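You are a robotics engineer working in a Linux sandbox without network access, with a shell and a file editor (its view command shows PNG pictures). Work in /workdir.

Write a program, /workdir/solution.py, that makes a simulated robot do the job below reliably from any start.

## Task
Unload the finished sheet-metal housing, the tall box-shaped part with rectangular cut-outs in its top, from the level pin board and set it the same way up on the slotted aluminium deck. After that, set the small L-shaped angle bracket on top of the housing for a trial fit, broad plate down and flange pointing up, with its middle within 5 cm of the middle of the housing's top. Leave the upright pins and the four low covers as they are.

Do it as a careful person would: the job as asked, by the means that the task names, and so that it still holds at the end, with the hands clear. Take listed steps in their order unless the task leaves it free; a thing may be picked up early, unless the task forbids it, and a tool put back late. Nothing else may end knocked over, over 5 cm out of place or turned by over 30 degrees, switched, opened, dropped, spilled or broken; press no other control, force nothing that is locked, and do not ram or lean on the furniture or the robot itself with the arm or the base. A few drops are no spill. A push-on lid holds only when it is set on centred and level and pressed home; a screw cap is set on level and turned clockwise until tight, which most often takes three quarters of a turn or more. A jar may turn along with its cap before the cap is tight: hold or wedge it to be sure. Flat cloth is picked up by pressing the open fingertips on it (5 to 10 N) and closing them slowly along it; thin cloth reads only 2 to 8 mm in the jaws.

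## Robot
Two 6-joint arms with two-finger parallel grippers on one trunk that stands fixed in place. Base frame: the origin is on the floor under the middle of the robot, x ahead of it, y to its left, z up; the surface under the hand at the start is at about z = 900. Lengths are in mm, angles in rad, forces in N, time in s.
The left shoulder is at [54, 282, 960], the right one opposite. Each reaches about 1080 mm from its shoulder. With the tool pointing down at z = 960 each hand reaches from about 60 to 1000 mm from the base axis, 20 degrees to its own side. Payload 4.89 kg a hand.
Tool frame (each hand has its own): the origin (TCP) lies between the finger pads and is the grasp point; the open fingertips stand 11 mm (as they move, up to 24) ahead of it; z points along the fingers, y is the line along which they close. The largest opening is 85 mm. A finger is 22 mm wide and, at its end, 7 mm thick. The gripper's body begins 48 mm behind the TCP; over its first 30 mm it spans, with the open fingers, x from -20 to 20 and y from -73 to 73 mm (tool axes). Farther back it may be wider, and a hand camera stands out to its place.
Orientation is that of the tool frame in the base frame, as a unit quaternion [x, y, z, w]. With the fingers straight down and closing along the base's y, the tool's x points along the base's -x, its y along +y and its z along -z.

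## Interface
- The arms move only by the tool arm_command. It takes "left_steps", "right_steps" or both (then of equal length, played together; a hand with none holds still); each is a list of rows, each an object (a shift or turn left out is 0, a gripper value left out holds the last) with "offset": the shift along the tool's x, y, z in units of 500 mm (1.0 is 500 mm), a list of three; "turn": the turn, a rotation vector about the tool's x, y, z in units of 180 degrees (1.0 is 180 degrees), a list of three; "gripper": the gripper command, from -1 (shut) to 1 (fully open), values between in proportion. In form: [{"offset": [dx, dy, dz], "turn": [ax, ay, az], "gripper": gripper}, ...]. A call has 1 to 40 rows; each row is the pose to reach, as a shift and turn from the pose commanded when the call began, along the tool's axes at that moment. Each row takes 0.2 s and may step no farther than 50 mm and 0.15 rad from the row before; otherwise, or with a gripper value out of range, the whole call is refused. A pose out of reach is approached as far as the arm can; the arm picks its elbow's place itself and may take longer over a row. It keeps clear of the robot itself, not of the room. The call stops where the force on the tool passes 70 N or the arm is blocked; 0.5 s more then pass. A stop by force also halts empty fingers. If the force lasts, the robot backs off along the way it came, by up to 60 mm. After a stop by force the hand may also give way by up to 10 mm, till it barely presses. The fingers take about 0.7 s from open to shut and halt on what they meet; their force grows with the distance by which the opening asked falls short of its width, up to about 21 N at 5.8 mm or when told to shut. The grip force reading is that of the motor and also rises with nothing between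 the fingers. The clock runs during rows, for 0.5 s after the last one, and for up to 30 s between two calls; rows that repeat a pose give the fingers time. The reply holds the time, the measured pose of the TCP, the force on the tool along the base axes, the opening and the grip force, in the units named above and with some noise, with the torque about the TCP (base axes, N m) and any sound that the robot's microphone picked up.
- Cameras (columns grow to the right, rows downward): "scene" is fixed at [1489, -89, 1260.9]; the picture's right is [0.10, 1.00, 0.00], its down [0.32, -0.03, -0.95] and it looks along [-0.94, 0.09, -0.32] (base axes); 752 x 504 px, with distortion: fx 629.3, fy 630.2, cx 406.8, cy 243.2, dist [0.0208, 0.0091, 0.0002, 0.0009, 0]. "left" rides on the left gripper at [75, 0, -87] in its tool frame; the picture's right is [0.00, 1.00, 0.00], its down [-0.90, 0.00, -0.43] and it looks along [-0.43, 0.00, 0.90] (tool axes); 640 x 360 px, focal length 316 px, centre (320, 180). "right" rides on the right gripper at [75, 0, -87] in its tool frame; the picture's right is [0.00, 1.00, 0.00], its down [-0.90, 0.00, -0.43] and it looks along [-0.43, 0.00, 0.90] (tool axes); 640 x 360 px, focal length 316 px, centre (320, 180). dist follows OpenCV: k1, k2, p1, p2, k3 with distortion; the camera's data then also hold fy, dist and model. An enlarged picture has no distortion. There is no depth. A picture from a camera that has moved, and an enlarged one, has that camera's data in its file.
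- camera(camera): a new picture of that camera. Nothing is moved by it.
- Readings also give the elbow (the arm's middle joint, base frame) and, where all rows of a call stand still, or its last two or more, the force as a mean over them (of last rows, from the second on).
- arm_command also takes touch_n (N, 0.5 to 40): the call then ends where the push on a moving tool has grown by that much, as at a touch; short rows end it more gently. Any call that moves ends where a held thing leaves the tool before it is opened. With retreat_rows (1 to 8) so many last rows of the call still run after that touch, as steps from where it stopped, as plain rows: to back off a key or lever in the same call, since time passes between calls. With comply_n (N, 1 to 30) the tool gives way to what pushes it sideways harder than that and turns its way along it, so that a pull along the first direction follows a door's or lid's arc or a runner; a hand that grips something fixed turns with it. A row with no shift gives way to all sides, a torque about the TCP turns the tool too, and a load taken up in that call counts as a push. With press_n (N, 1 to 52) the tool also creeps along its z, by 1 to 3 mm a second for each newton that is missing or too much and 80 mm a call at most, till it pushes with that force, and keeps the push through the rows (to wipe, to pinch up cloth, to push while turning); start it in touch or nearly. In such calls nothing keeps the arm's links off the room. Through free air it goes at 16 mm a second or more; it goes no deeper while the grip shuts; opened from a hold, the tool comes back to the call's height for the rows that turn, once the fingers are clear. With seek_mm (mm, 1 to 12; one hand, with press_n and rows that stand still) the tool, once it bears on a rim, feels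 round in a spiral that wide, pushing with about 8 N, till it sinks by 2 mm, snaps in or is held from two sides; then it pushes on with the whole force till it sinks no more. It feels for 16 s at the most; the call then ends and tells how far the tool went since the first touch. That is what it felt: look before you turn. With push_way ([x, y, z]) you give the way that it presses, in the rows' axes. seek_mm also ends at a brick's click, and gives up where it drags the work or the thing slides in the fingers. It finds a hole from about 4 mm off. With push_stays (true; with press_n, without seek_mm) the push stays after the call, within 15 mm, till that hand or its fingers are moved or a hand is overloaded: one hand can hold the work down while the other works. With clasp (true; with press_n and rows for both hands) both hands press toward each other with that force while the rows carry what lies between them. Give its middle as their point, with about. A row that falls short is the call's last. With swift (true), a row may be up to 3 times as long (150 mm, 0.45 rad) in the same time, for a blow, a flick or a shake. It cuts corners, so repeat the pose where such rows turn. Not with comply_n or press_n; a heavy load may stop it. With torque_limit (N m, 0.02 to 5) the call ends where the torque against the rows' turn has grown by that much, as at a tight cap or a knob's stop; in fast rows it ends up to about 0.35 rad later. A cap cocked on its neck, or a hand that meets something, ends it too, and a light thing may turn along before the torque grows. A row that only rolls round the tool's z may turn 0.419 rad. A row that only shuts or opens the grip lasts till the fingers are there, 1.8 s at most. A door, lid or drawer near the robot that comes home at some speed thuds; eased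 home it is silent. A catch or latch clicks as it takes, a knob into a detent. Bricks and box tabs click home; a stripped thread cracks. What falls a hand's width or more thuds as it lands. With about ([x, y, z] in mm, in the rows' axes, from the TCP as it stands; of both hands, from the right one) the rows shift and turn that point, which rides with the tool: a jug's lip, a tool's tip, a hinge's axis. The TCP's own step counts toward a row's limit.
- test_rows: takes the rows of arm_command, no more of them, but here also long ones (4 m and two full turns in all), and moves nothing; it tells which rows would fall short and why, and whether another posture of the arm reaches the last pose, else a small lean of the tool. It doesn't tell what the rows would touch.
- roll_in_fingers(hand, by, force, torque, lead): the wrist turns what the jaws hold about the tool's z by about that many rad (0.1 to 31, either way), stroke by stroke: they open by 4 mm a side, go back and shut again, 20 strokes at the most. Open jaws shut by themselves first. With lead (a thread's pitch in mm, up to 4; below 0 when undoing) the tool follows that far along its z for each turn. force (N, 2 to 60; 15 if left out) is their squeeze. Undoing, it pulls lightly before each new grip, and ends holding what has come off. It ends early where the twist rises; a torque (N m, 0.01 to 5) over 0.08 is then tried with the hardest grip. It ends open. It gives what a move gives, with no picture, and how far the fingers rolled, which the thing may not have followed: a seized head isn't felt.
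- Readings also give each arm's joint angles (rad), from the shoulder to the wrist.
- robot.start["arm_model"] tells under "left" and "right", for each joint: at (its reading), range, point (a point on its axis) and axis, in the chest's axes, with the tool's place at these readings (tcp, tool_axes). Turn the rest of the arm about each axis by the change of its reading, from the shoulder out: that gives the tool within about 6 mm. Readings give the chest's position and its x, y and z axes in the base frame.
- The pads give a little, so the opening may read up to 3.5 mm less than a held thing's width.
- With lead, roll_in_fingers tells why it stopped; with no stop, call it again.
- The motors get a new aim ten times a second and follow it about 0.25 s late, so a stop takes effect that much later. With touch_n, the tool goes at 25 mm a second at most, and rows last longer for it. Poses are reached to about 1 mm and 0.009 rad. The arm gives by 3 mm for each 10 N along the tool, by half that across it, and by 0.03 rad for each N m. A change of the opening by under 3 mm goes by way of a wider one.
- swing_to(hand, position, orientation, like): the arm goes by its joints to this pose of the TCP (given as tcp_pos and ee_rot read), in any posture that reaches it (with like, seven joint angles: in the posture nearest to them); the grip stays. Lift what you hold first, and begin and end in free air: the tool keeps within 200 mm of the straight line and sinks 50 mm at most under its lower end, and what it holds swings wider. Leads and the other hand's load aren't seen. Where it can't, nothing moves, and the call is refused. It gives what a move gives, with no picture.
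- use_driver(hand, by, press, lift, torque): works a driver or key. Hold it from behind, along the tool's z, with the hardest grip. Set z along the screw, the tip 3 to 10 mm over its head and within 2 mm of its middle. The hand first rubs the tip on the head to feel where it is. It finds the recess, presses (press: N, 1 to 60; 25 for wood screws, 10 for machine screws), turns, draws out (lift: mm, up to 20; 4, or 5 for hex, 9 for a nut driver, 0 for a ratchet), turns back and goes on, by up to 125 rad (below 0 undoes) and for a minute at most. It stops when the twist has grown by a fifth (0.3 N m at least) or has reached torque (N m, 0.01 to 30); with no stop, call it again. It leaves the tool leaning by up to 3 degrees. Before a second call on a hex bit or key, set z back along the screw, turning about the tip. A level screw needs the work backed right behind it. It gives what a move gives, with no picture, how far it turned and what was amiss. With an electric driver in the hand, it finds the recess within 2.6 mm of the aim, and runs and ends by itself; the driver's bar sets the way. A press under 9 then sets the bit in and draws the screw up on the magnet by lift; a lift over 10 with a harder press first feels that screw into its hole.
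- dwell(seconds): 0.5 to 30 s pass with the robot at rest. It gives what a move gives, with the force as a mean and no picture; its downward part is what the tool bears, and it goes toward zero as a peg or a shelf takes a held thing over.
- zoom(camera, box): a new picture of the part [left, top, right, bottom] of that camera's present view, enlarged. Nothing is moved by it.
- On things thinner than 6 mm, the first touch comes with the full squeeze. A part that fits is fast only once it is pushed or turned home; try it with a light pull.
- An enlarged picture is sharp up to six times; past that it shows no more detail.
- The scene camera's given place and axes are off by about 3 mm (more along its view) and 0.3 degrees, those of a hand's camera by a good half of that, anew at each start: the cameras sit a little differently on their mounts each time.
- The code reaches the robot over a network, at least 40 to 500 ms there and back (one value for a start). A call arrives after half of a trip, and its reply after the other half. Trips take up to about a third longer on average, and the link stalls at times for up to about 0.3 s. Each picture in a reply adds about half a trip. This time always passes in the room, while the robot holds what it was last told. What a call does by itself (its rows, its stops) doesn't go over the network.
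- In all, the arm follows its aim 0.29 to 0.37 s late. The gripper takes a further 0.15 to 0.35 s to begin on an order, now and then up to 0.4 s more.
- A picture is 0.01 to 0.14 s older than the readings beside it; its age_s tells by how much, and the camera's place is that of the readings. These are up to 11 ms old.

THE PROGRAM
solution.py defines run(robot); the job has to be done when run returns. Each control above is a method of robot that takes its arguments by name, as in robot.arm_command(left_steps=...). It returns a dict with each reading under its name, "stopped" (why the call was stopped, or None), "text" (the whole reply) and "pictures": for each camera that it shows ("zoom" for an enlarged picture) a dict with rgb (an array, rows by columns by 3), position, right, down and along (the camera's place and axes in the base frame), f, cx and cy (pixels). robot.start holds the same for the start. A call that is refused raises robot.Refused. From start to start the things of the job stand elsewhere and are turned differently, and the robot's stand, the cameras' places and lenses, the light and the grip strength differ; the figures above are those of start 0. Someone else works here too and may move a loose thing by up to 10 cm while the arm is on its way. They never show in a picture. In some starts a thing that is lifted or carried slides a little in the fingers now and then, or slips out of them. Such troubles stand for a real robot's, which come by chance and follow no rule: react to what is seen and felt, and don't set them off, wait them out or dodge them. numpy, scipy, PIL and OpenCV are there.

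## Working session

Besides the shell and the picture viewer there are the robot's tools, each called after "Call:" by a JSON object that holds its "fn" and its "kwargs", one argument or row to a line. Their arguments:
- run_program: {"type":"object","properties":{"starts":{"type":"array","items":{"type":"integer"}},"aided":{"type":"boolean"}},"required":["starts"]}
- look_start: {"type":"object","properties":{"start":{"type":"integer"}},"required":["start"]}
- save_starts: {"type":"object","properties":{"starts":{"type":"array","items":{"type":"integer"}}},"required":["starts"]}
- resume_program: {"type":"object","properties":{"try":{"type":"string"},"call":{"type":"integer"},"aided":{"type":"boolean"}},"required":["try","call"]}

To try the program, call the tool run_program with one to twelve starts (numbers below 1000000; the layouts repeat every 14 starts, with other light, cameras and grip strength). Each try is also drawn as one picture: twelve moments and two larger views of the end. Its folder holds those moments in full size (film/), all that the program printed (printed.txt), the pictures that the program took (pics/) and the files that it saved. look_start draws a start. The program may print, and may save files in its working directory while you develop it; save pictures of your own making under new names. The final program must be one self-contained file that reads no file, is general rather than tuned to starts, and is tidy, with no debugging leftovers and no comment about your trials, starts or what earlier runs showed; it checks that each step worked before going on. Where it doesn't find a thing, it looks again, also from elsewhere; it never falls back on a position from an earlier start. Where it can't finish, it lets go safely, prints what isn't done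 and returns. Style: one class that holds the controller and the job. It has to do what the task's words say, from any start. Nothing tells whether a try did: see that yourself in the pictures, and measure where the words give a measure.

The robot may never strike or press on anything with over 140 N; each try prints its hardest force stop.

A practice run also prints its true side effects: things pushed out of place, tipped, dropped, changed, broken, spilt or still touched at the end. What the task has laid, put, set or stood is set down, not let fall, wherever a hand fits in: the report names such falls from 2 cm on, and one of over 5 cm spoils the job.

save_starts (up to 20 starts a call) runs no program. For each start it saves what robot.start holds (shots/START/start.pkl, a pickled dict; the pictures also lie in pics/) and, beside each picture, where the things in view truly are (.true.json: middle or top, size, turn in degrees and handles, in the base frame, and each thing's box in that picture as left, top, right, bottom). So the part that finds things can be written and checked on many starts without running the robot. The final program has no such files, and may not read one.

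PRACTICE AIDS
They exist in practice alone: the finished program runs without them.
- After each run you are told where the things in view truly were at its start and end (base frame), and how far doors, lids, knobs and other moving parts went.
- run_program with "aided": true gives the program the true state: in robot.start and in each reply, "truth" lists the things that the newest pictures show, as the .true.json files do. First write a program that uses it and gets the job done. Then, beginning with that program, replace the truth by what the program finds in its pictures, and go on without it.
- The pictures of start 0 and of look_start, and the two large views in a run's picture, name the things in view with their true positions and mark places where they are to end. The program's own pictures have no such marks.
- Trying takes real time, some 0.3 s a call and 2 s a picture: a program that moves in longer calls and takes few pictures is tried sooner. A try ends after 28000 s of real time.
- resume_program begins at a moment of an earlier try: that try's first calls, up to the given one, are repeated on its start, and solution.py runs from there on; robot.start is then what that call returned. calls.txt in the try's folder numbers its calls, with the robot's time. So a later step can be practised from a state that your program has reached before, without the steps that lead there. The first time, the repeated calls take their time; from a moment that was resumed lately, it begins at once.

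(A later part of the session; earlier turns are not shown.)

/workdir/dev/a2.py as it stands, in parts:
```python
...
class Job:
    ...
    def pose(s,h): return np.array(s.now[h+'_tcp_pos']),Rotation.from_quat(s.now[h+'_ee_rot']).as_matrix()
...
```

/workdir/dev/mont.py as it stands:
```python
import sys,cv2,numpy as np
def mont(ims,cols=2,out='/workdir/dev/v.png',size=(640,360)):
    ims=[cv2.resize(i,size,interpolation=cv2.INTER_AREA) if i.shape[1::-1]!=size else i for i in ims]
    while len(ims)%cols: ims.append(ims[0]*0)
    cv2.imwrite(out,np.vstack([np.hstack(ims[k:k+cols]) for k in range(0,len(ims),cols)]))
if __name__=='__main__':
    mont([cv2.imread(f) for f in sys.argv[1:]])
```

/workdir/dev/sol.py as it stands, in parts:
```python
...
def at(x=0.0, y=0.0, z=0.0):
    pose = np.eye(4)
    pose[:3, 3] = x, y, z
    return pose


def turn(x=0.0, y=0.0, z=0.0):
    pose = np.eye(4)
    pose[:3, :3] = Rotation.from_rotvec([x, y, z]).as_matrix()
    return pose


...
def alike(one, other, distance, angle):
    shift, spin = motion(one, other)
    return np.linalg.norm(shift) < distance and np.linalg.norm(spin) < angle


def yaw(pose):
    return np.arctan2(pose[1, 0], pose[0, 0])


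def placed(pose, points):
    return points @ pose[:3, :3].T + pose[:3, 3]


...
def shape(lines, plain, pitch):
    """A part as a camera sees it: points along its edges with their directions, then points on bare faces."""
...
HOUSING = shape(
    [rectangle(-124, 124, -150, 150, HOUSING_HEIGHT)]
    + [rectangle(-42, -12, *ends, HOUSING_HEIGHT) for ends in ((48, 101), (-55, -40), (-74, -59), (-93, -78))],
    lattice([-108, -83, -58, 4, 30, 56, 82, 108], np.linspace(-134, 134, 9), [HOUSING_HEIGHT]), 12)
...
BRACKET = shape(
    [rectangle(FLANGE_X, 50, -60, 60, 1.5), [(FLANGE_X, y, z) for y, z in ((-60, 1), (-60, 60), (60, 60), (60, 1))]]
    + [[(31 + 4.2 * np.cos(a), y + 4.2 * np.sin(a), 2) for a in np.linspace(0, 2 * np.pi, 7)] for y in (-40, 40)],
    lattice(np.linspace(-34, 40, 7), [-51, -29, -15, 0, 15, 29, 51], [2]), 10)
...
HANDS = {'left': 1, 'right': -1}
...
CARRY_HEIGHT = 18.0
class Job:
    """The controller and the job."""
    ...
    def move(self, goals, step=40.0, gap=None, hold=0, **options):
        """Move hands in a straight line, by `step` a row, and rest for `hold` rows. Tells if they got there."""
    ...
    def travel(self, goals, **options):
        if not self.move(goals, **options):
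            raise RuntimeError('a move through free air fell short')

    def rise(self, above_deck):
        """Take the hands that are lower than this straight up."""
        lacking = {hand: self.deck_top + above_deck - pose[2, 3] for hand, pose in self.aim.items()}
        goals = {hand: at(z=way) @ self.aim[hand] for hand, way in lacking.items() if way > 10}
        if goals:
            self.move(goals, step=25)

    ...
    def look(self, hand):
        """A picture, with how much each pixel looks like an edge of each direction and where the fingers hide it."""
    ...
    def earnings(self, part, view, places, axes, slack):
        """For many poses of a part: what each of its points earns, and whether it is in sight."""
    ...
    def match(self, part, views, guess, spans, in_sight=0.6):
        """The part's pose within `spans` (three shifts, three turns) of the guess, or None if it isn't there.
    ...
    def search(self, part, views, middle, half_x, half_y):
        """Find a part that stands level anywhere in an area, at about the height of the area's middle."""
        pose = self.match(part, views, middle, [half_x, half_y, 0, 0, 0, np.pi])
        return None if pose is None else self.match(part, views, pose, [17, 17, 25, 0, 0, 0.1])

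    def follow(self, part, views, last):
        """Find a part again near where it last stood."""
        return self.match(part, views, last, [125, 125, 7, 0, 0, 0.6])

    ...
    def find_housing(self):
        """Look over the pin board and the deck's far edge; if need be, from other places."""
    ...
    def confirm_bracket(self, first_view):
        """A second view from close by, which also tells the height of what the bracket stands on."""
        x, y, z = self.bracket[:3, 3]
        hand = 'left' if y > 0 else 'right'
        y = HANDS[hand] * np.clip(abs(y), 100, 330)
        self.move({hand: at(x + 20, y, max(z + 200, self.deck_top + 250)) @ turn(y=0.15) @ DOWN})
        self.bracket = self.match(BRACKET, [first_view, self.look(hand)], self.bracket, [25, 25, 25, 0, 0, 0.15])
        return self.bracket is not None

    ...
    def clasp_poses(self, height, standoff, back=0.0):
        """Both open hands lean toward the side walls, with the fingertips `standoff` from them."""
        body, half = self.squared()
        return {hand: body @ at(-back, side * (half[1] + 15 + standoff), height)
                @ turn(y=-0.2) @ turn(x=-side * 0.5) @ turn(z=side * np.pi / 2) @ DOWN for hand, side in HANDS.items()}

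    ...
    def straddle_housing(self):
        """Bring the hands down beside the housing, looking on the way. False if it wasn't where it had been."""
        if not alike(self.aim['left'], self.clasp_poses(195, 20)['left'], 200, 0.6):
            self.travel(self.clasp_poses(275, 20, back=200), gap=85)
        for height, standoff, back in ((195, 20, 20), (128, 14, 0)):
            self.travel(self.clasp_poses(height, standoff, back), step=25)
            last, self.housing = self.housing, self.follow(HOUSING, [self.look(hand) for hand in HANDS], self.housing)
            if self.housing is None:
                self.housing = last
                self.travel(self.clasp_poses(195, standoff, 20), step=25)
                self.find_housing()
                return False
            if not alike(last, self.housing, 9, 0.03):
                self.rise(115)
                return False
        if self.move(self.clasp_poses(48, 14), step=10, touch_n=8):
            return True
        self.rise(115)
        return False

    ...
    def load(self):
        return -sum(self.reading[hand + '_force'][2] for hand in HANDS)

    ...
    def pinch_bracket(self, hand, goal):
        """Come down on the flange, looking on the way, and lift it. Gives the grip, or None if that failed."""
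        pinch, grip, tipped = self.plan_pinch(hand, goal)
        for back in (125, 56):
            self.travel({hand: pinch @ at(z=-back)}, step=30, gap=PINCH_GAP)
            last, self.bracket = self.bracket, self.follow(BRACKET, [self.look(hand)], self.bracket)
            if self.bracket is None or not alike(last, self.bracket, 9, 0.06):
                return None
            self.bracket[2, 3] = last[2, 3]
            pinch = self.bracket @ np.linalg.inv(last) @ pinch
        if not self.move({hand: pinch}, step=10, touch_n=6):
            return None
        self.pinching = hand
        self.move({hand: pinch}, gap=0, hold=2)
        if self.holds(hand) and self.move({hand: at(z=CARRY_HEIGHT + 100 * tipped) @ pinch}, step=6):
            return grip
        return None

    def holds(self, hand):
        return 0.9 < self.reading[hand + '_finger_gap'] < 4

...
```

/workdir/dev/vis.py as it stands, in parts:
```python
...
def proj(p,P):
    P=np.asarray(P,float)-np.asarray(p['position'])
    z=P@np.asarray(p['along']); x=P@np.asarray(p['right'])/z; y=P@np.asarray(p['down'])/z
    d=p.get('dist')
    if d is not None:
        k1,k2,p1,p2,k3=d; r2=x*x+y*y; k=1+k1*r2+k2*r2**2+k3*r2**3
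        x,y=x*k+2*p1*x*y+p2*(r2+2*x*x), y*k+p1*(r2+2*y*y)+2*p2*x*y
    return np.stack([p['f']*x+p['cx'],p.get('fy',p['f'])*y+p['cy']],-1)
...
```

```bash
cd /workdir; for s in 1 3 4 5 6 7 8 10 11 12 13; do echo == $s; grep -E "FAIL|NONE|pinch \(|not in|route|\[\(" runs/009_start$s/trace.txt | grep -v "let_go" | cut -c1-250; done
```

```text
== 1
   route [[-3.0, 0.0, 12.0], [-6.0, 0.0, 92.0], [-36.0, 0.0, 92.0], [-378.0, 0.0, 92.0]] 0.0s
   match H 2 ('NONE', [850.0, 78.0, 822.0]) q 0.22 vis 0.56 1.1s pic 7
   route [[1.0, 0.0, 12.0], [2.0, 0.0, 92.0], [-28.0, -3.0, 92.0], [-343.0, -3.0, 92.0]] 0.0s
   route [[1.0, 0.0, 12.0], [2.0, 0.0, 93.0], [-28.0, 4.0, 93.0], [-345.0, 4.0, 93.0]] 0.0s
   pinch ([492.4, -305.3, 934.5], [123.0, 131.5, -0.0]) lean [0.0, -0.0, -1.0] 0.0
move move t 132.2 FAIL stopped in row 12 (right hand): the force on the tool changed by as much as was asked; the [('stopped in row 12 (right hand)', "the force on the tool changed by as much as was asked; the commanded pose now lies on the row's lin
== 3
   route [[-3.0, 0.0, 12.0], [-6.0, 0.0, 90.0], [-36.0, 0.0, 90.0], [-379.0, 0.0, 90.0]] 0.0s
   route [[-3.0, 0.0, 12.0], [-6.0, 0.0, 92.0], [-36.0, -3.0, 92.0], [-382.0, -3.0, 92.0]] 0.0s
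   pinch ([582.5, -455.5, 933.5], [-102.6, 147.9, 0.0]) lean [0.0, 0.0, -1.0] 0.0
move move t 102.3 FAIL stopped in row 13 (right hand): the force on the tool changed by as much as was asked; the [('stopped in row 13 (right hand)', "the force on the tool changed by as much as was asked; the commanded pose now lies on the row's lin
== 4
   route [[-3.0, 0.0, 12.0], [-6.0, 0.0, 93.0], [-36.0, 0.0, 93.0], [-379.0, 0.0, 93.0]] 0.0s
   route [[-3.0, 0.0, 12.0], [-6.0, 0.0, 93.0], [-36.0, -0.0, 93.0], [-377.0, -0.0, 93.0]] 0.0s
   pinch ([574.9, -337.2, 935.0], [-115.4, 138.2, 0.0]) lean [0.0, 0.0, -1.0] 0.0
move move t 101.0 FAIL stopped in row 11 (right hand): the force on the tool changed by as much as was asked; the [('stopped in row 11 (right hand)', "the force on the tool changed by as much as was asked; the commanded pose now lies on the row's lin
== 5
   route [[-3.0, 0.0, 12.0], [-6.0, 0.0, 92.0], [-36.0, 20.0, 92.0], [-379.0, 20.0, 92.0]] 0.1s
   route [[-3.0, 0.0, 12.0], [-6.0, 0.0, 92.0], [-36.0, 17.0, 92.0], [-379.0, 17.0, 92.0]] 0.0s
   pinch ([669.9, -260.0, 934.0], [-86.7, 157.7, 0.0]) lean [0.0, 0.0, -1.0] 0.0
move move t 100.5 FAIL stopped in row 11 (right hand): the force on the tool changed by as much as was asked; the [('stopped in row 11 (right hand)', "the force on the tool changed by as much as was asked; the commanded pose now lies on the row's lin
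== 6
   route [[-3.0, 0.0, 12.0], [-6.0, 0.0, 98.0], [-36.0, 0.0, 98.0], [-378.0, 0.0, 98.0]] 0.0s
   route [[-3.0, 0.0, 12.0], [-6.0, 0.0, 98.0], [-36.0, -2.0, 98.0], [-382.0, -2.0, 98.0]] 0.0s
   pinch ([394.6, -396.2, 945.0], [105.8, -127.9, 16.0]) lean [-0.06, -0.29, -0.96] 0.0
   pinch ([398.3, -241.9, 942.0], [-115.4, 138.1, 0.0]) lean [0.0, 0.0, -1.0] 0.0
   pinch ([486.0, -273.2, 943.5], [-113.5, 139.7, 0.0]) lean [0.0, 0.0, -1.0] 0.0
move move t 130.8 FAIL stopped in row 11 (right hand): the force on the tool changed by as much as was asked; the [('stopped in row 11 (right hand)', "the force on the tool changed by as much as was asked; the commanded pose now lies on the row's lin
== 7
   match B 1 ('NONE', [338.0, -496.0, 900.0]) q 0.31 vis 0.36 1.0s pic 2
   match B 1 ('NONE', [336.0, 483.0, 900.0]) q 0.31 vis 0.36 1.0s pic 3
   route [[-3.0, 0.0, 12.0], [-6.0, 0.0, 90.0], [-36.0, 60.0, 90.0], [-347.0, 60.0, 90.0]] 0.0s
   route [[-3.0, 0.0, 12.0], [-6.0, 0.0, 94.0], [-36.0, 57.0, 94.0], [-348.0, 57.0, 94.0]] 0.0s
   pinch ([363.8, -137.8, 935.5], [11.0, 179.7, -0.0]) lean [0.0, -0.0, -1.0] 0.0
move move t 110.5 FAIL stopped in row 13 (right hand): the force on the tool changed by as much as was asked; the [('stopped in row 13 (right hand)', "the force on the tool changed by as much as was asked; the commanded pose now lies on the row's lin
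== 8
   route [[-3.0, 0.0, 12.0], [-5.0, 0.0, 91.0], [-35.0, 80.0, 91.0], [-360.0, 80.0, 91.0]] 0.0s
   match H 2 ('NONE', [887.0, -7.0, 826.0]) q 0.30 vis 0.55 0.7s pic 7
   route [[-2.0, 0.0, 12.0], [-5.0, 0.0, 90.0], [-35.0, 150.0, 90.0], [-357.0, 150.0, 90.0]] 0.0s
   route [[-3.0, 0.0, 12.0], [-5.0, 0.0, 92.0], [-35.0, 149.0, 92.0], [-348.0, 149.0, 92.0]] 0.0s
   pinch ([387.7, -56.1, 936.0], [-33.7, 176.8, 0.0]) lean [0.0, 0.0, -1.0] 0.0
move move t 141.3 FAIL stopped in row 11 (right hand): the force on the tool changed by as much as was asked; the [('stopped in row 11 (right hand)', "the force on the tool changed by as much as was asked; the commanded pose now lies on the row's lin
== 10
   route [[-3.0, 0.0, 12.0], [-6.0, 0.0, 94.0], [-36.0, 0.0, 94.0], [-378.0, 0.0, 94.0]] 0.0s
   route [[-3.0, 0.0, 12.0], [-6.0, 0.0, 90.0], [-36.0, -4.0, 90.0], [-379.0, -4.0, 90.0]] 0.0s
   pinch ([583.4, -435.4, 936.0], [-33.5, -175.6, 8.8]) lean [-0.04, -0.09, -1.0] 0.1
move move t 103.7 FAIL stopped in row 12 (right hand): the force on the tool changed by as much as was asked; the [('stopped in row 12 (right hand)', "the force on the tool changed by as much as was asked; the commanded pose now lies on the row's lin
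== 11
   route [[-3.0, 0.0, 12.0], [-6.0, 0.0, 94.0], [-36.0, 80.0, 94.0], [-378.0, 80.0, 94.0]] 0.0s
   route [[-3.0, 0.0, 12.0], [-6.0, 0.0, 92.0], [-36.0, 80.0, 92.0], [-378.0, 80.0, 92.0]] 0.0s
   pinch ([617.9, -102.7, 938.5], [-90.5, 155.6, 0.0]) lean [0.0, 0.0, -1.0] 0.0
move move t 94.2 FAIL stopped in row 12 (right hand): the force on the tool changed by as much as was asked; the [('stopped in row 12 (right hand)', "the force on the tool changed by as much as was asked; the commanded pose now lies on the row's line
== 12
   match B 1 ('NONE', [338.0, -531.0, 900.0]) q 0.33 vis 0.36 0.8s pic 2
   match B 1 ('NONE', [336.0, -27.0, 900.0]) q 0.29 vis 0.36 0.7s pic 3
   route [[-3.0, 0.0, 12.0], [-6.0, 0.0, 94.0], [-36.0, 0.0, 94.0], [-380.0, 0.0, 94.0]] 0.1s
   route [[-3.0, 0.0, 12.0], [-6.0, 0.0, 96.0], [-36.0, -2.0, 96.0], [-379.0, -2.0, 96.0]] 0.0s
   pinch ([285.4, -247.3, 936.0], [-11.0, 179.7, 0.0]) lean [0.0, 0.0, -1.0] 0.0
move move t 100.5 FAIL stopped in row 11 (right hand): the force on the tool changed by as much as was asked; the [('stopped in row 11 (right hand)', "the force on the tool changed by as much as was asked; the commanded pose now lies on the row's lin
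== 13
   route [[-3.0, 0.0, 12.0], [-6.0, 0.0, 100.0], [-36.0, 10.0, 100.0], [-382.0, 10.0, 100.0]] 0.1s
   route [[-3.0, 0.0, 12.0], [-6.0, 0.0, 98.0], [-36.0, 10.0, 98.0], [-379.0, 10.0, 98.0]] 0.0s
   pinch ([529.9, -283.8, 941.0], [118.0, 135.9, -0.0]) lean [0.0, -0.0, -1.0] 0.0
move move t 104.0 FAIL stopped in row 10 (right hand): the force on the tool changed by as much as was asked; the [('stopped in row 10 (right hand)', "the force on the tool changed by as much as was asked; the commanded pose now lies on the row's lin
```

```bash
cd /workdir/dev; cat > tv.py <<'E'
import pickle,sys,importlib,numpy as np,cv2
from sol import *
import sol
from vis import proj
from mont import mont
class Fake:
    def __init__(s): s.start=pickle.load(open('/workdir/shots/0/start.pkl','rb'))
    def camera(s,camera): return {'pictures':{camera:s.pic}}
F=Fake(); J=Job(F)
def view(l):
    F.pic=l['pic']; J.reading=dict(J.reading); J.reading[l['hand']+'_finger_gap']=l['gap']; return J.look(l['hand'])
def lg(r): return pickle.load(open(f'/workdir/runs/{r}/log.pkl','rb'))
def draw(l,pose,part=BRACKET,col=(0,255,0),im=None):
    im=np.ascontiguousarray(l['pic']['rgb'][...,::-1]).copy() if im is None else im
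    if pose is not None:
        for u in proj(l['pic'],placed(pose,part[0][:len(part[1])])): cv2.circle(im,tuple(int(round(x)) for x in u),1,col,-1)
    return im
def q(part,v,pose,slack=1):
    e,n=J.earnings(part,v,pose[None,:3,3],pose[None,:3,:3],slack); return round(float(e.sum()),1),round(float(e[n].mean()),2),round(float(n.mean()),2)
def show(P): return None if P is None else (np.round(P[:3,3],1).tolist(),round(float(np.degrees(yaw(P))),1))
E
python3 - <<'E'
from tv import *
L=lg('009_start9'); T=at(407,-407,900)@turn(z=np.radians(6)); W=T@turn(z=np.pi)
ims=[]
for i in (2,3,16,17):
    v=view(L[i])
    a=J.match(BRACKET,[v],T,[9,9,7,0,0,.1]); b=J.match(BRACKET,[v],W,[9,9,7,0,0,.2])
    print(i,show(a),a is not None and q(BRACKET,v,a),show(b),b is not None and q(BRACKET,v,b), show(J.match(BRACKET,[v],W,[125,125,7,0,0,np.pi])))
    ims.append(draw(L[i],None))
mont(ims)
E
```

```text
2 ([403.8, -409.9, 896.5], 6.5) (21.5, 0.26, 0.7) ([415.8, -409.6, 894.0], -179.9) (24.8, 0.19, 1.0) ([415.8, -409.6, 894.0], -179.9)
3 ([405.7, -408.6, 900.0], 6.5) (40.1, 0.31, 1.0) ([406.7, -408.5, 900.0], -173.5) (19.9, 0.15, 1.0) ([405.7, -409.1, 898.0], 6.1)
16 ([406.5, -406.6, 898.0], 6.5) (40.8, 0.32, 1.0) ([407.4, -406.5, 898.0], -173.5) (33.5, 0.26, 1.0) ([406.5, -406.6, 898.0], 6.5)
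17 ([406.9, -406.5, 898.5], 6.0) (34.3, 0.3, 0.89) ([406.9, -406.5, 897.5], -174.0) (30.7, 0.27, 0.91) ([406.9, -406.5, 898.5], 5.9)
```

View /workdir/dev/v.png

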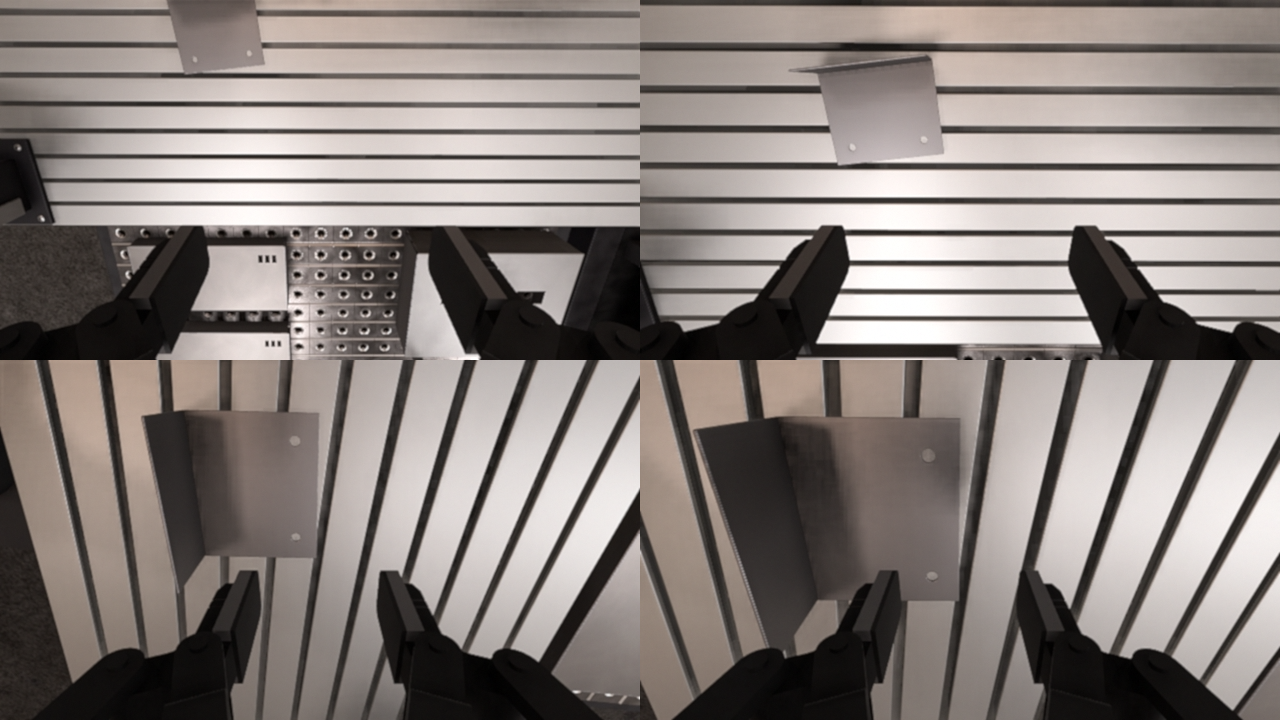

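```bash
cd /workdir; grep -n "" runs/009_start6/trace.txt | sed -n '/pinch (/,$p' | cut -c1-200
```

```text
41:   pinch ([394.6, -396.2, 945.0], [105.8, -127.9, 16.0]) lean [-0.06, -0.29, -0.96] 0.0
42:move pinch_bracket t 83.5 ok   | r [402.2, -359.6, 1064.4] F[0.6, -0.9, -0.2] g48.1 q-0.009
43:   match B 1 ([444.9, -407.3, 905.5], [0.0, 0.0, -11.3]) q 0.34 vis 0.94 0.3s pic 10
44:move pinch_bracket t 85.4 ok   | r [399.7, -382.0, 999.1] F[-0.6, 0.2, -0.9] g48.6 q-0.073
45:   match B 1 ([444.0, -406.6, 907.0], [0.0, 0.0, -10.2]) q 0.35 vis 0.82 0.4s pic 11
46:move pinch_bracket t 89.1 ok   | r [396.3, -397.9, 944.9] F[0.3, 0.0, -0.2] g48.6 q-0.12
47:move pinch_bracket t 91.3 ok   | r [396.3, -397.8, 944.5] F[0.9, 1.3, -0.5] g1.9 q-0.12
48:move pinch_bracket t 92.9 ok   | r [395.0, -398.4, 963.2] F[-0.1, -0.3, -1.7] g1.9 q-0.122
49:move carry_bracket t 95.4 ok   | r [400.9, -222.0, 964.0] F[0.6, -1.5, 1.3] g1.9 q0.344
50:   match B 1 ([445.6, -250.6, 905.1], [0.3, -0.0, -10.2]) q 0.33 vis 0.74 0.3s pic 12
51:move let_go t 97.2 FAIL stopped in row 3 (right hand): the force on the tool changed by as much as was asked; the  [('stopped in row 3 (right hand)', "the force on the tool changed by as much as wa
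52:move let_go t 99.2 ok   | r [401.2, -222.0, 963.9] F[1.1, 0.0, 0.8] g48.2 q0.342
53:move move_bracket t 100.6 ok   | r [403.5, -210.4, 1002.4] F[-0.5, 0.6, 0.0] g48.4 q0.367
54:move rise t 102.0 ok   | r [403.6, -210.4, 1076.2] F[0.0, 0.0, -0.4] g48.4 q0.365
55:   match B 1 ([446.5, -250.6, 904.0], [0.0, 0.0, -10.2]) q 0.33 vis 0.92 0.3s pic 13
56:   pinch ([398.3, -241.9, 942.0], [-115.4, 138.1, 0.0]) lean [0.0, 0.0, -1.0] 0.0
57:move pinch_bracket t 104.3 ok   | r [399.2, -242.1, 1067.2] F[0.5, -0.4, 0.2] g48.4 q0.122
58:   match B 1 ([447.9, -251.3, 899.5], [0.0, 0.0, -10.2]) q 0.31 vis 1.00 0.3s pic 14
59:move pinch_bracket t 106.2 ok   | r [398.8, -242.9, 998.0] F[1.1, 0.0, -0.3] g48.0 q0.122
60:   match B 1 ([510.2, -275.3, 906.5], [0.0, 0.0, -14.0]) q 0.26 vis 0.91 0.3s pic 15
61:move move_bracket t 108.2 ok   | r [398.7, -242.2, 1038.6] F[-0.3, -0.2, 0.6] g48.3 q0.124
62:move rise t 109.4 ok   | r [400.0, -242.4, 1076.6] F[0.0, 0.1, 0.3] g48.3 q0.122
63:   match B 1 ([533.9, -283.3, 905.5], [0.0, 0.0, -11.9]) q 0.25 vis 1.00 0.2s pic 16
64:   pinch ([486.0, -273.2, 943.5], [-113.5, 139.7, 0.0]) lean [0.0, 0.0, -1.0] 0.0
65:move pinch_bracket t 111.6 ok   | r [485.8, -273.9, 1068.8] F[0.1, -0.5, -0.4] g48.0 q0.026
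66:   match B 1 ([534.9, -283.5, 905.5], [0.0, 0.0, -11.3]) q 0.33 vis 1.00 0.3s pic 17
67:move pinch_bracket t 113.5 ok   | r [486.5, -272.6, 999.1] F[0.8, 0.0, 0.2] g48.0 q0.03
68:   match B 1 ([534.9, -283.5, 905.0], [0.0, 0.0, -11.3]) q 0.38 vis 0.91 0.4s pic 18
69:move pinch_bracket t 117.1 ok   | r [486.7, -274.4, 943.5] F[0.5, 0.5, -0.6] g48.0 q0.026
70:move pinch_bracket t 119.2 ok   | r [486.7, -274.4, 943.6] F[0.2, 0.3, 0.0] g2.0 q0.026
71:move pinch_bracket t 120.6 ok   | r [487.3, -273.4, 961.2] F[-0.2, 0.2, -0.4] g2.0 q0.028
72:move carry_bracket t 122.0 ok   | r [473.0, -220.6, 962.1] F[0.1, 0.1, -1.8] g2.0 q0.154
73:   match B 1 ([521.1, -229.7, 921.6], [0.7, -0.1, -11.4]) q 0.27 vis 0.66 0.3s pic 19
74:move carry_bracket t 124.2 ok   | r [473.2, -221.2, 1051.4] F[0.3, -0.3, -0.7] g2.0 q0.152
75:move carry_bracket t 127.4 ok   | r [408.9, 23.0, 1051.6] F[-0.1, 0.1, -1.5] g2.0 q0.663
76:   match B 1 ([457.0, 14.0, 1011.0], [0.6, 0.0, -11.3]) q 0.29 vis 0.66 0.3s pic 20
77:move move t 130.8 FAIL stopped in row 11 (right hand): the force on the tool changed by as much as was asked; the [('stopped in row 11 (right hand)', "the force on the tool changed by as much as wa
78:move let_go t 130.8 FAIL stopped in row 11 (right hand): the force on the tool changed by as much as was asked; the [('stopped in row 11 (right hand)', "the force on the tool changed by as much as 
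79:move let_go t 132.8 ok   | r [409.7, 22.5, 1028.6] F[-0.3, 0.2, 0.4] g48.8 q0.661
80:move move_bracket t 134.2 ok   | r [408.8, 22.1, 1068.5] F[0.1, -0.5, -0.6] g48.8 q0.663
81:move rise t 135.7 ok   | r [408.5, 21.8, 1160.4] F[0.4, -0.1, 0.5] g48.8 q0.663
82:   match B 1 ([456.4, 13.0, 992.4], [0.0, 0.0, -11.3]) q 0.33 vis 1.00 0.3s pic 21
83:move fit_bracket t 139.5 ok   | l [467.6, 203.5, 1229.2] F[0.9, -0.2, 0.8] g85.1 q0.052 | r [468.3, -175.4, 1227.2] F[-0.4, -0.8, -0.6] g85.3 q0.117
84:   match H 2 ([454.5, 12.6, 902.4], [0.0, 0.0, -0.2]) q 0.28 vis 0.88 0.8s pic 23
85:   match B 2 ([457.1, 14.4, 984.9], [0.0, 0.0, -11.9]) q 0.22 vis 1.00 0.2s pic 23
```

```bash
cd /workdir/dev; python3 - <<'E'
s=open('sol.py').read()
def rep(a,b):
    global s
    assert s.count(a)==1,(s.count(a),a); s=s.replace(a,b)
rep("np.linspace(0, 2 * np.pi, 7)]","np.linspace(0, 2 * np.pi, 11)]")
rep('''        """Find a part again near where it last stood."""
        return self.match(part, views, last, [125, 125, 7, 0, 0, 0.6])''','''        """Find a part again near where it last stood. The bracket's plate looks much the same either way round."""
        return self.match(part, views, last, [125, 125, 7, 0, 0, np.pi if part is BRACKET else 0.5])''')
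rep("self.bracket, [25, 25, 25, 0, 0, 0.15])","self.bracket, [25, 25, 25, 0, 0, np.pi])")
rep('''            last, self.housing = self.housing, self.follow(HOUSING, [self.look(hand) for hand in HANDS], self.housing)
            if self.housing is None:
                self.housing = last
                self.travel(self.clasp_poses(195, standoff, 20), step=25)
                self.find_housing()
                return False
            if not alike(last, self.housing, 9, 0.03):
                self.rise(115)
                return False
''','''            last, seen = self.housing, self.follow(HOUSING, [self.look(hand) for hand in HANDS], self.housing)
            if seen is not None:
                self.housing = seen
            elif back:
                self.find_housing()
            if seen is None or not alike(last, seen, 10, 0.03):
                self.rise(last[2, 3] + 195 - self.deck_top)
                return False
''')
rep('''            if self.bracket is None or not alike(last, self.bracket, 9, 0.06):
                return None
            self.bracket[2, 3] = last[2, 3]
''','''            if self.bracket is None or not alike(last, self.bracket, 11, 0.06):
                return None
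''')
rep('''        if self.holds(hand) and self.move({hand: at(z=CARRY_HEIGHT + 100 * tipped) @ pinch}, step=6):
            return grip
        return None
''','''        if self.holds(hand) and self.move({hand: at(z=CARRY_HEIGHT + 100 * tipped) @ pinch}, step=6):
            return grip
        self.bracket = None
        return None
''')
open('sol.py','w').write(s)
E
cat sol.py trace.py > ../solution.py
cat > sm.py <<'E'
import sys,glob,re,os
for d in sorted(glob.glob(f'/workdir/runs/{sys.argv[1]}_start*'),key=lambda d:int(d.split('start')[-1])):
    L=open(d+'/trace.txt').read().split('\n'); ev=[]
    for i,l in enumerate(L):
        if 'FAIL' in l and not ('as much as was asked' in l and ('let_go' in l or 'let_go' in L[i+1])): ev.append(l[5:110])
        if 'NONE' in l and 'find_bracket' not in ''.join(L[max(0,i-4):i]): ev.append(l.strip()[:70])
        if 'not in reach' in l or 'leant' in l or 'route None' in l: ev.append(l.strip()[:60])
    n=lambda k:sum(k in l for l in L)
    closes=len([l for l in L if l.startswith('move let_go') and ' ok ' in l])
    qs=[float(re.search(r' q ([-\d.]+) vis',l).group(1)) for l in L if '   match' in l and 'NONE' not in l]
    s=int(d.split('start')[-1])
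    print(s,'L',s%14,'hovers',n('move straddle'),'pinchplans',n('   pinch ('),'closes',closes,'minq',min(qs),ev or '')
E
```

```text
(no output)
```

Call:
{"fn": "run_program", "kwargs": {
  "starts": [9,101,102,103,104,105,106,107,108,109,110,111]
}}

```text
start 9: the program ran to its end; ended at 121 s after 68 calls; force stops 0; side effects: none; picture: runs/010_start9/film.png
truly, at the start (base frame, mm): bent metal housing middle [889.0, 63.0, 867.0], turned 90.0 degrees; slotted aluminium deck top [460.0, 180.0, 900.0], turned 90.0 degrees; bent angle bracket middle [407.0, -407.0, 930.0], turned 6.0 degrees
truly, at the end (base frame, mm): bent metal housing middle [514.0, -20.0, 942.0], turned 90.0 degrees; slotted aluminium deck top [460.0, 180.0, 900.0], turned 90.0 degrees; bent angle bracket middle [515.0, -18.0, 1015.0], turned 7.0 degrees
truly, parts that move: gauge probe slides from 0 (shut) to 28 (open) mm: -0 at the start, -0 to -0 on the way, -0 at the end; clipped blank flange turns from -100 (shut) to 100 (open) degrees: -0 at the start, -0 to -0 on the way, -0 at the end
Done: the housing stands on the deck, with the bracket 6 mm from the middle of its top.

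start 101: the program ran to its end; ended at 93 s after 67 calls; force stops 0; side effects: none; picture: runs/010_start101/film.png
truly, at the start (base frame, mm): bent metal housing middle [939.0, 13.0, 867.0], turned 90.0 degrees; slotted aluminium deck top [510.0, 130.0, 900.0], turned 90.0 degrees; bent angle bracket middle [537.0, -439.0, 930.0], turned 159.0 degrees; clipped blank flange middle [946.0, 519.0, 958.0], turned to -0.0 degrees (shut -100.0, open 100.0)
truly, at the end (base frame, mm): bent metal housing middle [912.0, 48.0, 867.0], turned 91.0 degrees; slotted aluminium deck top [510.0, 130.0, 900.0], turned 90.0 degrees; bent angle bracket middle [537.0, -439.0, 930.0], turned 159.0 degrees; locating pin middle [1077.0, -105.0, 964.0], turned 90.0 degrees; locating pin middle [1102.0, 336.0, 1067.0], turned 90.0 degrees; locating pin middle [1077.0, 149.0, 964.0], turned 90.0 degrees; clipped blank middle [1042.0, 426.0, 941.0], turned 136.0 degrees; clipped blank flange middle [946.0, 519.0, 958.0], turned to -0.0 degrees (shut -100.0, open 100.0)
truly, parts that move: clipped blank flange turns from -100 (shut) to 100 (open) degrees: -0 at the start, -0 to -0 on the way, -0 at the end
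Not done: the housing is not on the deck and the bracket is not on the housing (the housing could not be carried over).

start 102: the program ran to its end; ended at 102 s after 56 calls; force stops 0; side effects: none; picture: runs/010_start102/film.png
truly, at the start (base frame, mm): bent metal housing middle [839.0, 13.0, 867.0], turned 90.0 degrees; slotted aluminium deck top [410.0, 130.0, 900.0], turned 90.0 degrees; bent angle bracket middle [527.0, -327.0, 930.0], turned 170.0 degrees
truly, at the end (base frame, mm): bent metal housing middle [460.0, 11.0, 942.0], turned 90.0 degrees; bent angle bracket middle [461.0, 11.0, 1015.0], turned 170.0 degrees
truly, parts that move: gauge probe slides from 0 (shut) to 28 (open) mm: -0 at the start, -0 to -0 on the way, -0 at the end; clipped blank flange turns from -100 (shut) to 100 (open) degrees: -0 at the start, -0 to -0 on the way, -0 at the end
Done: the housing stands on the deck, with the bracket 1 mm from the middle of its top.

start 103: the program ran to its end; ended at 107 s after 58 calls; force stops 0; side effects: none; picture: runs/010_start103/film.png
truly, at the start (base frame, mm): bent metal housing middle [939.0, 63.0, 867.0], turned 90.0 degrees; slotted aluminium deck top [510.0, 180.0, 900.0], turned 90.0 degrees; bent angle bracket middle [631.0, -233.0, 930.0], turned 148.0 degrees
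truly, at the end (base frame, mm): bent metal housing middle [558.0, 82.0, 942.0], turned 90.0 degrees; bent angle bracket middle [558.0, 86.0, 1015.0], turned 148.0 degrees
truly, parts that move: clipped blank flange turns from -100 (shut) to 100 (open) degrees: -0 at the start, -0 to -0 on the way, -0 at the end
Done: the housing stands on the deck, with the bracket 5 mm from the middle of its top.

start 104: the program ran to its end; ended at 120 s after 59 calls; force stops 0; side effects: none; picture: runs/010_start104/film.png
truly, at the start (base frame, mm): bent metal housing middle [839.0, 13.0, 867.0], turned 90.0 degrees; slotted aluminium deck top [410.0, 130.0, 900.0], turned 90.0 degrees; bent angle bracket middle [445.0, -406.0, 930.0], turned -11.0 degrees
truly, at the end (base frame, mm): bent metal housing middle [464.0, 13.0, 942.0], turned 90.0 degrees; bent angle bracket middle [462.0, 13.0, 1015.0], turned -10.0 degrees
truly, parts that move: clipped blank flange turns from -100 (shut) to 100 (open) degrees: -0 at the start, -0 to -0 on the way, -0 at the end; gauge probe slides from 0 (shut) to 28 (open) mm: -0 at the start, -0 to -0 on the way, -0 at the end
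Done: the housing stands on the deck, with the bracket 3 mm from the middle of its top.

start 105: the program ran to its end; ended at 106 s after 60 calls; force stops 0; side effects: none; picture: runs/010_start105/film.png
truly, at the start (base frame, mm): bent metal housing middle [889.0, 63.0, 867.0], turned 90.0 degrees; slotted aluminium deck top [460.0, 180.0, 900.0], turned 90.0 degrees; bent angle bracket middle [359.0, -185.0, 930.0], turned -97.0 degrees
truly, at the end (base frame, mm): bent metal housing middle [510.0, 143.0, 942.0], turned 90.0 degrees; bent angle bracket middle [512.0, 145.0, 1015.0], turned -97.0 degrees
truly, parts that move: clipped blank flange turns from -100 (shut) to 100 (open) degrees: -0 at the start, -0 to -0 on the way, -0 at the end
Done: the housing stands on the deck, with the bracket 2 mm from the middle of its top.

start 106: the program ran to its end; ended at 130 s after 80 calls; force stops 0; side effects: none; picture: runs/010_start106/film.png
truly, at the start (base frame, mm): bent metal housing middle [889.0, 63.0, 867.0], turned 90.0 degrees; slotted aluminium deck top [460.0, 180.0, 900.0], turned 90.0 degrees; bent angle bracket middle [408.0, -102.0, 930.0], turned -68.0 degrees
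truly, at the end (base frame, mm): bent metal housing middle [540.0, 142.0, 942.0], turned 90.0 degrees; bent angle bracket middle [539.0, 143.0, 1015.0], turned -67.0 degrees
truly, parts that move: clipped blank flange turns from -100 (shut) to 100 (open) degrees: -0 at the start, -0 to -0 on the way, -0 at the end
Done: the housing stands on the deck, with the bracket 4 mm from the middle of its top.

start 107: the program ran to its end; ended at 106 s after 58 calls; force stops 0; side effects: none; picture: runs/010_start107/film.png
truly, at the start (base frame, mm): bent metal housing middle [889.0, 63.0, 867.0], turned 90.0 degrees; slotted aluminium deck top [460.0, 180.0, 900.0], turned 90.0 degrees; bent angle bracket middle [407.0, -407.0, 930.0], turned 6.0 degrees
truly, at the end (base frame, mm): bent metal housing middle [513.0, 63.0, 942.0], turned 90.0 degrees; bent angle bracket middle [515.0, 64.0, 1015.0], turned 6.0 degrees
truly, parts that move: clipped blank flange turns from -100 (shut) to 100 (open) degrees: -0 at the start, -0 to -0 on the way, -0 at the end
Done: the housing stands on the deck, with the bracket 3 mm from the middle of its top.

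start 108: the program ran to its end; ended at 118 s after 65 calls; force stops 0; side effects: none; picture: runs/010_start108/film.png
truly, at the start (base frame, mm): bent metal housing middle [839.0, 63.0, 867.0], turned 90.0 degrees; slotted aluminium deck top [410.0, 180.0, 900.0], turned 90.0 degrees; bent angle bracket middle [604.0, -389.0, 930.0], turned 69.0 degrees
truly, at the end (base frame, mm): bent metal housing middle [461.0, 60.0, 942.0], turned 90.0 degrees; bent angle bracket middle [458.0, 61.0, 1015.0], turned 70.0 degrees
truly, parts that move: gauge probe slides from 0 (shut) to 28 (open) mm: -0 at the start, -0 to -0 on the way, -0 at the end; clipped blank flange turns from -100 (shut) to 100 (open) degrees: -0 at the start, -0 to -0 on the way, -0 at the end; gauge test button slides from 0 (shut) to 4 (open) mm: -0 at the start, -0 to -0 on the way, -0 at the end; gauge zero button slides from 0 (shut) to 4 (open) mm: -0 at the start, -0 to -0 on the way, -0 at the end
Done: the housing stands on the deck, with the bracket 3 mm from the middle of its top.

start 109: the program ran to its end; ended at 115 s after 66 calls; force stops 0; side effects: none; picture: runs/010_start109/film.png
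truly, at the start (base frame, mm): bent metal housing middle [939.0, 113.0, 867.0], turned 90.0 degrees; slotted aluminium deck top [510.0, 230.0, 900.0], turned 90.0 degrees; bent angle bracket middle [660.0, -124.0, 930.0], turned -30.0 degrees
truly, at the end (base frame, mm): bent metal housing middle [564.0, 192.0, 942.0], turned 90.0 degrees; bent angle bracket middle [566.0, 192.0, 1015.0], turned -30.0 degrees
truly, parts that move: clipped blank flange turns from -100 (shut) to 100 (open) degrees: -0 at the start, -0 to -0 on the way, -0 at the end
Done: the housing stands on the deck, with the bracket 2 mm from the middle of its top.

start 110: the program ran to its end; ended at 116 s after 61 calls; force stops 0; side effects: none; picture: runs/010_start110/film.png
truly, at the start (base frame, mm): bent metal housing middle [889.0, 63.0, 867.0], turned 90.0 degrees; slotted aluminium deck top [460.0, 180.0, 900.0], turned 90.0 degrees; bent angle bracket middle [290.0, -293.0, 930.0], turned -83.0 degrees
truly, at the end (base frame, mm): bent metal housing middle [513.0, 62.0, 942.0], turned 90.0 degrees; bent angle bracket middle [510.0, 64.0, 1015.0], turned -83.0 degrees
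truly, parts that move: clipped blank flange turns from -100 (shut) to 100 (open) degrees: -0 at the start, -0 to -0 on the way, -0 at the end
Done: the housing stands on the deck, with the bracket 3 mm from the middle of its top.

start 111: the program ran to its end; ended at 135 s after 65 calls; force stops 0; side effects: none; picture: runs/010_start111/film.png
truly, at the start (base frame, mm): bent metal housing middle [889.0, 63.0, 867.0], turned 90.0 degrees; slotted aluminium deck top [460.0, 180.0, 900.0], turned 90.0 degrees; bent angle bracket middle [578.0, -275.0, 930.0], turned 8.0 degrees
truly, at the end (base frame, mm): bent metal housing middle [507.0, 72.0, 942.0], turned 88.0 degrees; bent angle bracket middle [507.0, 72.0, 1015.0], turned 8.0 degrees
truly, parts that move: clipped blank flange turns from -100 (shut) to 100 (open) degrees: -0 at the start, -0 to -0 on the way, -0 at the end
Done: the housing stands on the deck, with the bracket 2 mm from the middle of its top.
```

```bash
cd /workdir; python3 dev/sm.py 010
```

```text
9 L 9 hovers 7 pinchplans 1 closes 1 minq 0.22 ["match H 2 ('NONE', [874.0, -18.0, 824.0]) q 0.22 vis 0.46 1.0s pic 7"]
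101 L 3 hovers 22 pinchplans 0 closes 0 minq 0.23 ["match H 2 ('NONE', [911.0, 49.0, 822.0]) q 0.35 vis 0.49 0.8s pic 7", 'straddle_housing t 34.0 FAIL stopped in row 9 (left hand): the force on the tool changed by as much as wa', 'straddle_housing t 45.5 FAIL stopped in row 9 (left hand): the force on the tool changed by as much as wa', 'straddle_housing t 56.6 FAIL stopped in row 9 (left hand): the force on the tool changed by as much as wa', 'straddle_housing t 67.3 FAIL stopped in row 9 (left hand): the force on the tool changed by as much as wa', 'straddle_housing t 78.0 FAIL stopped in row 9 (left hand): the force on the tool changed by as much as wa', 'straddle_housing t 89.2 FAIL stopped in row 9 (left hand): the force on the tool changed by as much as wa']
102 L 4 hovers 4 pinchplans 1 closes 1 minq 0.21 
103 L 5 hovers 4 pinchplans 1 closes 1 minq 0.25 
104 L 6 hovers 4 pinchplans 1 closes 1 minq 0.26 
105 L 7 hovers 4 pinchplans 1 closes 1 minq 0.22 
106 L 8 hovers 4 pinchplans 3 closes 2 minq 0.21 
107 L 9 hovers 4 pinchplans 1 closes 1 minq 0.26 
108 L 10 hovers 4 pinchplans 2 closes 1 minq 0.2 
109 L 11 hovers 7 pinchplans 1 closes 1 minq 0.26 ["match H 2 ('NONE', [900.0, 71.0, 822.0]) q 0.34 vis 0.54 0.8s pic 7"]
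110 L 12 hovers 4 pinchplans 1 closes 1 minq 0.24 
111 L 13 hovers 7 pinchplans 1 closes 1 minq 0.22 ["match H 2 ('NONE', [848.0, 7.0, 818.0]) q 0.22 vis 0.53 0.9s pic 7"]
```

```bash
cd /workdir; sed -n '10,28p' runs/010_start101/trace.txt | sed 's/\[(.*)\]//' | cut -c1-300; ls runs/010_start101/film; cd dev; python3 - <<'E'
from tv import *
L=lg('010_start101')
mont([draw(L[i],None) for i in (0,2,8,10)])
E
```

```text
   route [[-3.0, 0.0, 12.0], [-6.0, 0.0, 95.0], [-36.0, 0.0, 95.0], [-382.0, 0.0, 95.0]] 0.0s
move straddle_housing t 14.5 ok   | l [740.7, 195.3, 1093.5] F[0.0, 0.1, -0.4] g85.3 q-0.04 | r [741.3, -172.6, 1094.4] F[-1.2, -0.2, 1.5] g85.1 q-0.003
move straddle_housing t 16.9 ok   | l [919.2, 195.9, 1014.3] F[0.1, -0.2, -0.8] g85.3 q-0.033 | r [920.3, -176.4, 1012.4] F[0.3, 0.0, 0.8] g85.1 q-0.007
   match H 2 ([937.6, 13.0, 821.0], [0.0, 0.0, -0.2]) q 0.36 vis 0.92 0.6s pic 5
move straddle_housing t 19.5 ok   | l [938.5, 191.4, 948.9] F[0.1, -0.4, 0.3] g85.3 q-0.026 | r [936.7, -165.5, 949.1] F[0.4, 0.0, 0.0] g85.1 q0.005
   match H 2 ('NONE', [911.0, 49.0, 822.0]) q 0.35 vis 0.49 0.8s pic 7
move rise t 22.2 ok   | l [939.7, 192.5, 1015.6] F[-0.9, -0.5, 0.2] g85.3 q-0.028 | r [936.3, -166.2, 1017.2] F[0.7, -0.3, 0.0] g85.1 q0.005
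   route [[-3.0, 0.0, 12.0], [-6.0, 0.0, 93.0], [-36.0, -2.0, 93.0], [-380.0, -2.0, 93.0]] 0.0s
move straddle_housing t 23.3 ok   | l [917.8, 196.8, 1016.7] F[-0.1, -0.2, 0.0] g85.3 q-0.033 | r [916.6, -172.3, 1015.3] F[-0.2, -0.4, -0.2] g85.1 q-0.003
   match H 2 ([911.3, 48.6, 821.5], [0.0, 0.0, 0.9]) q 0.36 vis 0.84 0.8s pic 9
   route [[-0.0, 0.0, 12.0], [-0.0, 0.0, 92.0], [-30.0, 2.0, 92.0], [-355.0, 2.0, 92.0]] 0.1s
move straddle_housing t 25.9 ok   | l [887.8, 234.6, 1015.9] F[-0.2, -0.4, -0.4] g85.3 q-0.084 | r [894.2, -136.3, 1016.6] F[0.5, 0.4, -0.3] g85.1 q0.042
   match H 2 ([911.3, 48.6, 822.0], [0.0, 0.0, 0.9]) q 0.36 vis 0.93 0.8s pic 11
move straddle_housing t 28.6 ok   | l [909.1, 226.2, 950.8] F[-0.3, -0.3, 0.0] g85.3 q-0.07 | r [914.5, -128.6, 949.3] F[0.4, -0.6, 0.6] g85.1 q0.049
   match H 2 ([910.7, 49.1, 821.0], [0.0, 0.0, 1.2]) q 0.33 vis 0.71 1.2s pic 13
move straddle_housing t 34.0 FAIL stopped in row 9 (left hand): the force on the tool changed by as much as was asked; the c  | l [908.1, 227.7, 888.4] F[-1.2, -1.3, 2.0] g85.3 q-0.07 goal [907.1, 228.0, 869.0] | r [913.4, -130.9, 885.8] F[-0.6, -0.5, 0.1] g85.1 q0.047 goal [914.4, -129.9, 869.0]
move rise t 36.2 ok   | l [907.5, 227.7, 1009.3] F[-0.8, 1.2, 0.1] g85.3 q-0.072 | r [914.5, -130.7, 1010.1] F[-0.6, 0.6, -0.2] g85.1 q0.047
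   route [[-0.0, 0.0, 12.0], [-0.0, 0.0, 93.0], [-30.0, 1.0, 93.0], [-355.0, 1.0, 93.0]] 0.0s
move straddle_housing t 37.4 ok   | l [885.5, 234.4, 1016.3] F[0.1, -0.1, -0.2] g85.3 q-0.082 | r [894.5, -136.3, 1017.4] F[0.4, -0.5, -0.8] g85.1 q0.042
00_0s.png
01_7s.png
02_20s.png
03_26s.png
04_34s.png
05_45s.png
06_51s.png
07_62s.png
08_69s.png
09_78s.png
10_89s.png
11_93s.png
```

View /workdir/runs/010_start101/film.png

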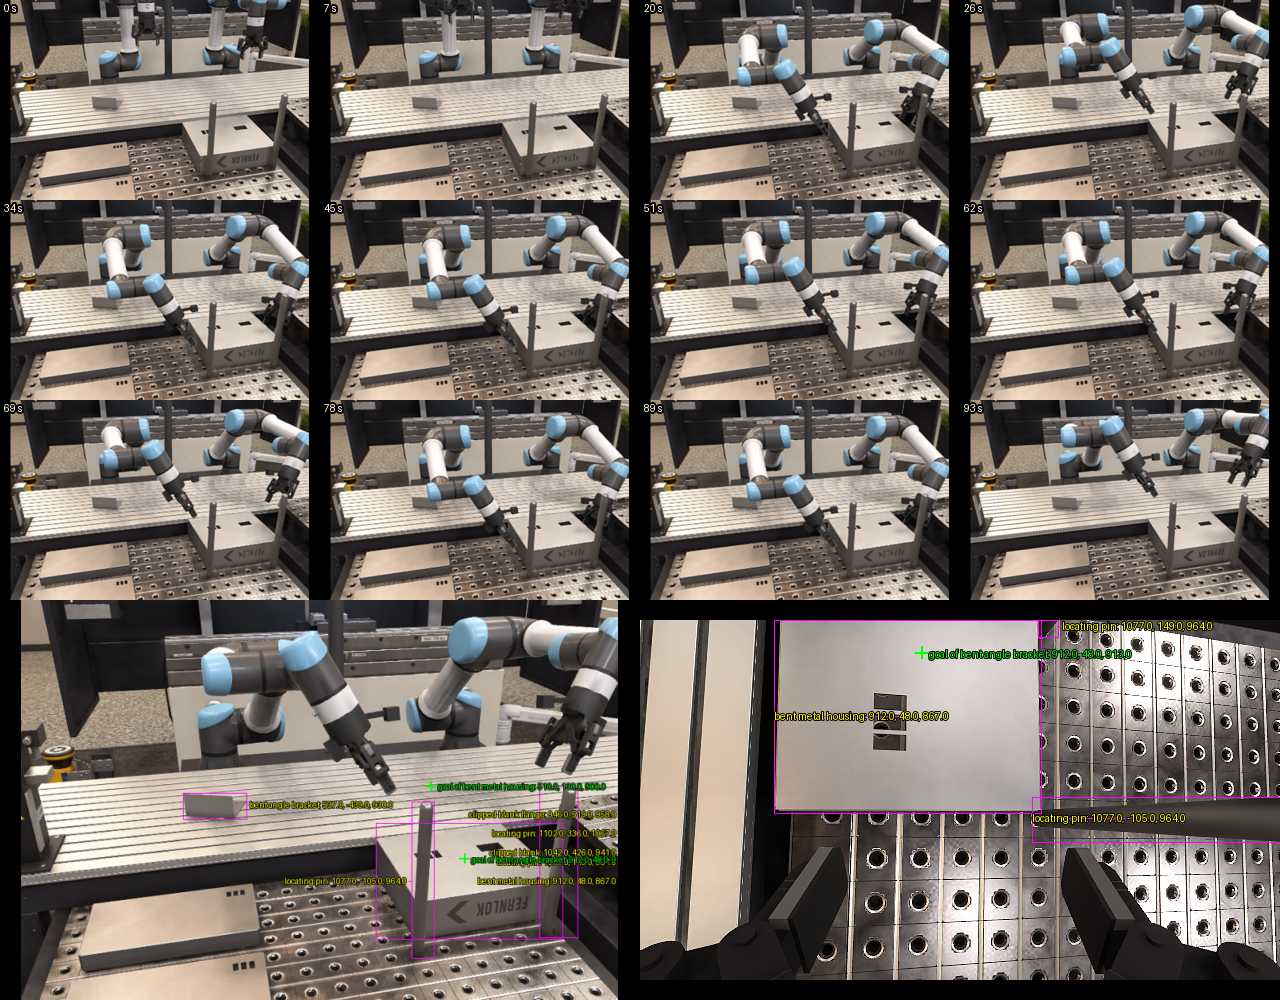

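```bash
cd /workdir/dev; python3 - <<'E'
from tv import *
L=lg('010_start101')
print([(i,l['hand'],np.round(l['pic']['position']).tolist()) for i,l in enumerate(L[:14])])
g=lambda l: np.uint8(255*(l['pic']['rgb'][...,::-1]/255)**.55)
ims=[cv2.resize(g(L[i]),None,fx=1.6,fy=1.6,interpolation=cv2.INTER_CUBIC) for i in (0,10)]
f=cv2.imread('/workdir/runs/010_start101/film/04_34s.png'); print(f.shape)
f=cv2.resize(f[100:420,-330:],None,fx=3,fy=3,interpolation=cv2.INTER_CUBIC); f=np.uint8(255*(f/255)**.6)
f=cv2.copyMakeBorder(f,0,0,0,1024-f.shape[1],0)
cv2.imwrite('v.png',np.vstack(ims+[f]))
E
```

```text
[(0, 'left', [532.0, 219.0, 1344.0]), (1, 'right', [535.0, -161.0, 1345.0]), (2, 'right', [497.0, -261.0, 1393.0]), (3, 'right', [496.0, -330.0, 1248.0]), (4, 'left', [897.0, 173.0, 1124.0]), (5, 'right', [899.0, -152.0, 1122.0]), (6, 'left', [916.0, 168.0, 1059.0]), (7, 'right', [915.0, -142.0, 1059.0]), (8, 'left', [895.0, 173.0, 1128.0]), (9, 'right', [895.0, -148.0, 1126.0]), (10, 'left', [865.0, 212.0, 1127.0]), (11, 'right', [872.0, -113.0, 1127.0]), (12, 'left', [887.0, 203.0, 1061.0]), (13, 'right', [892.0, -105.0, 1060.0])]
(400, 640, 3)
```

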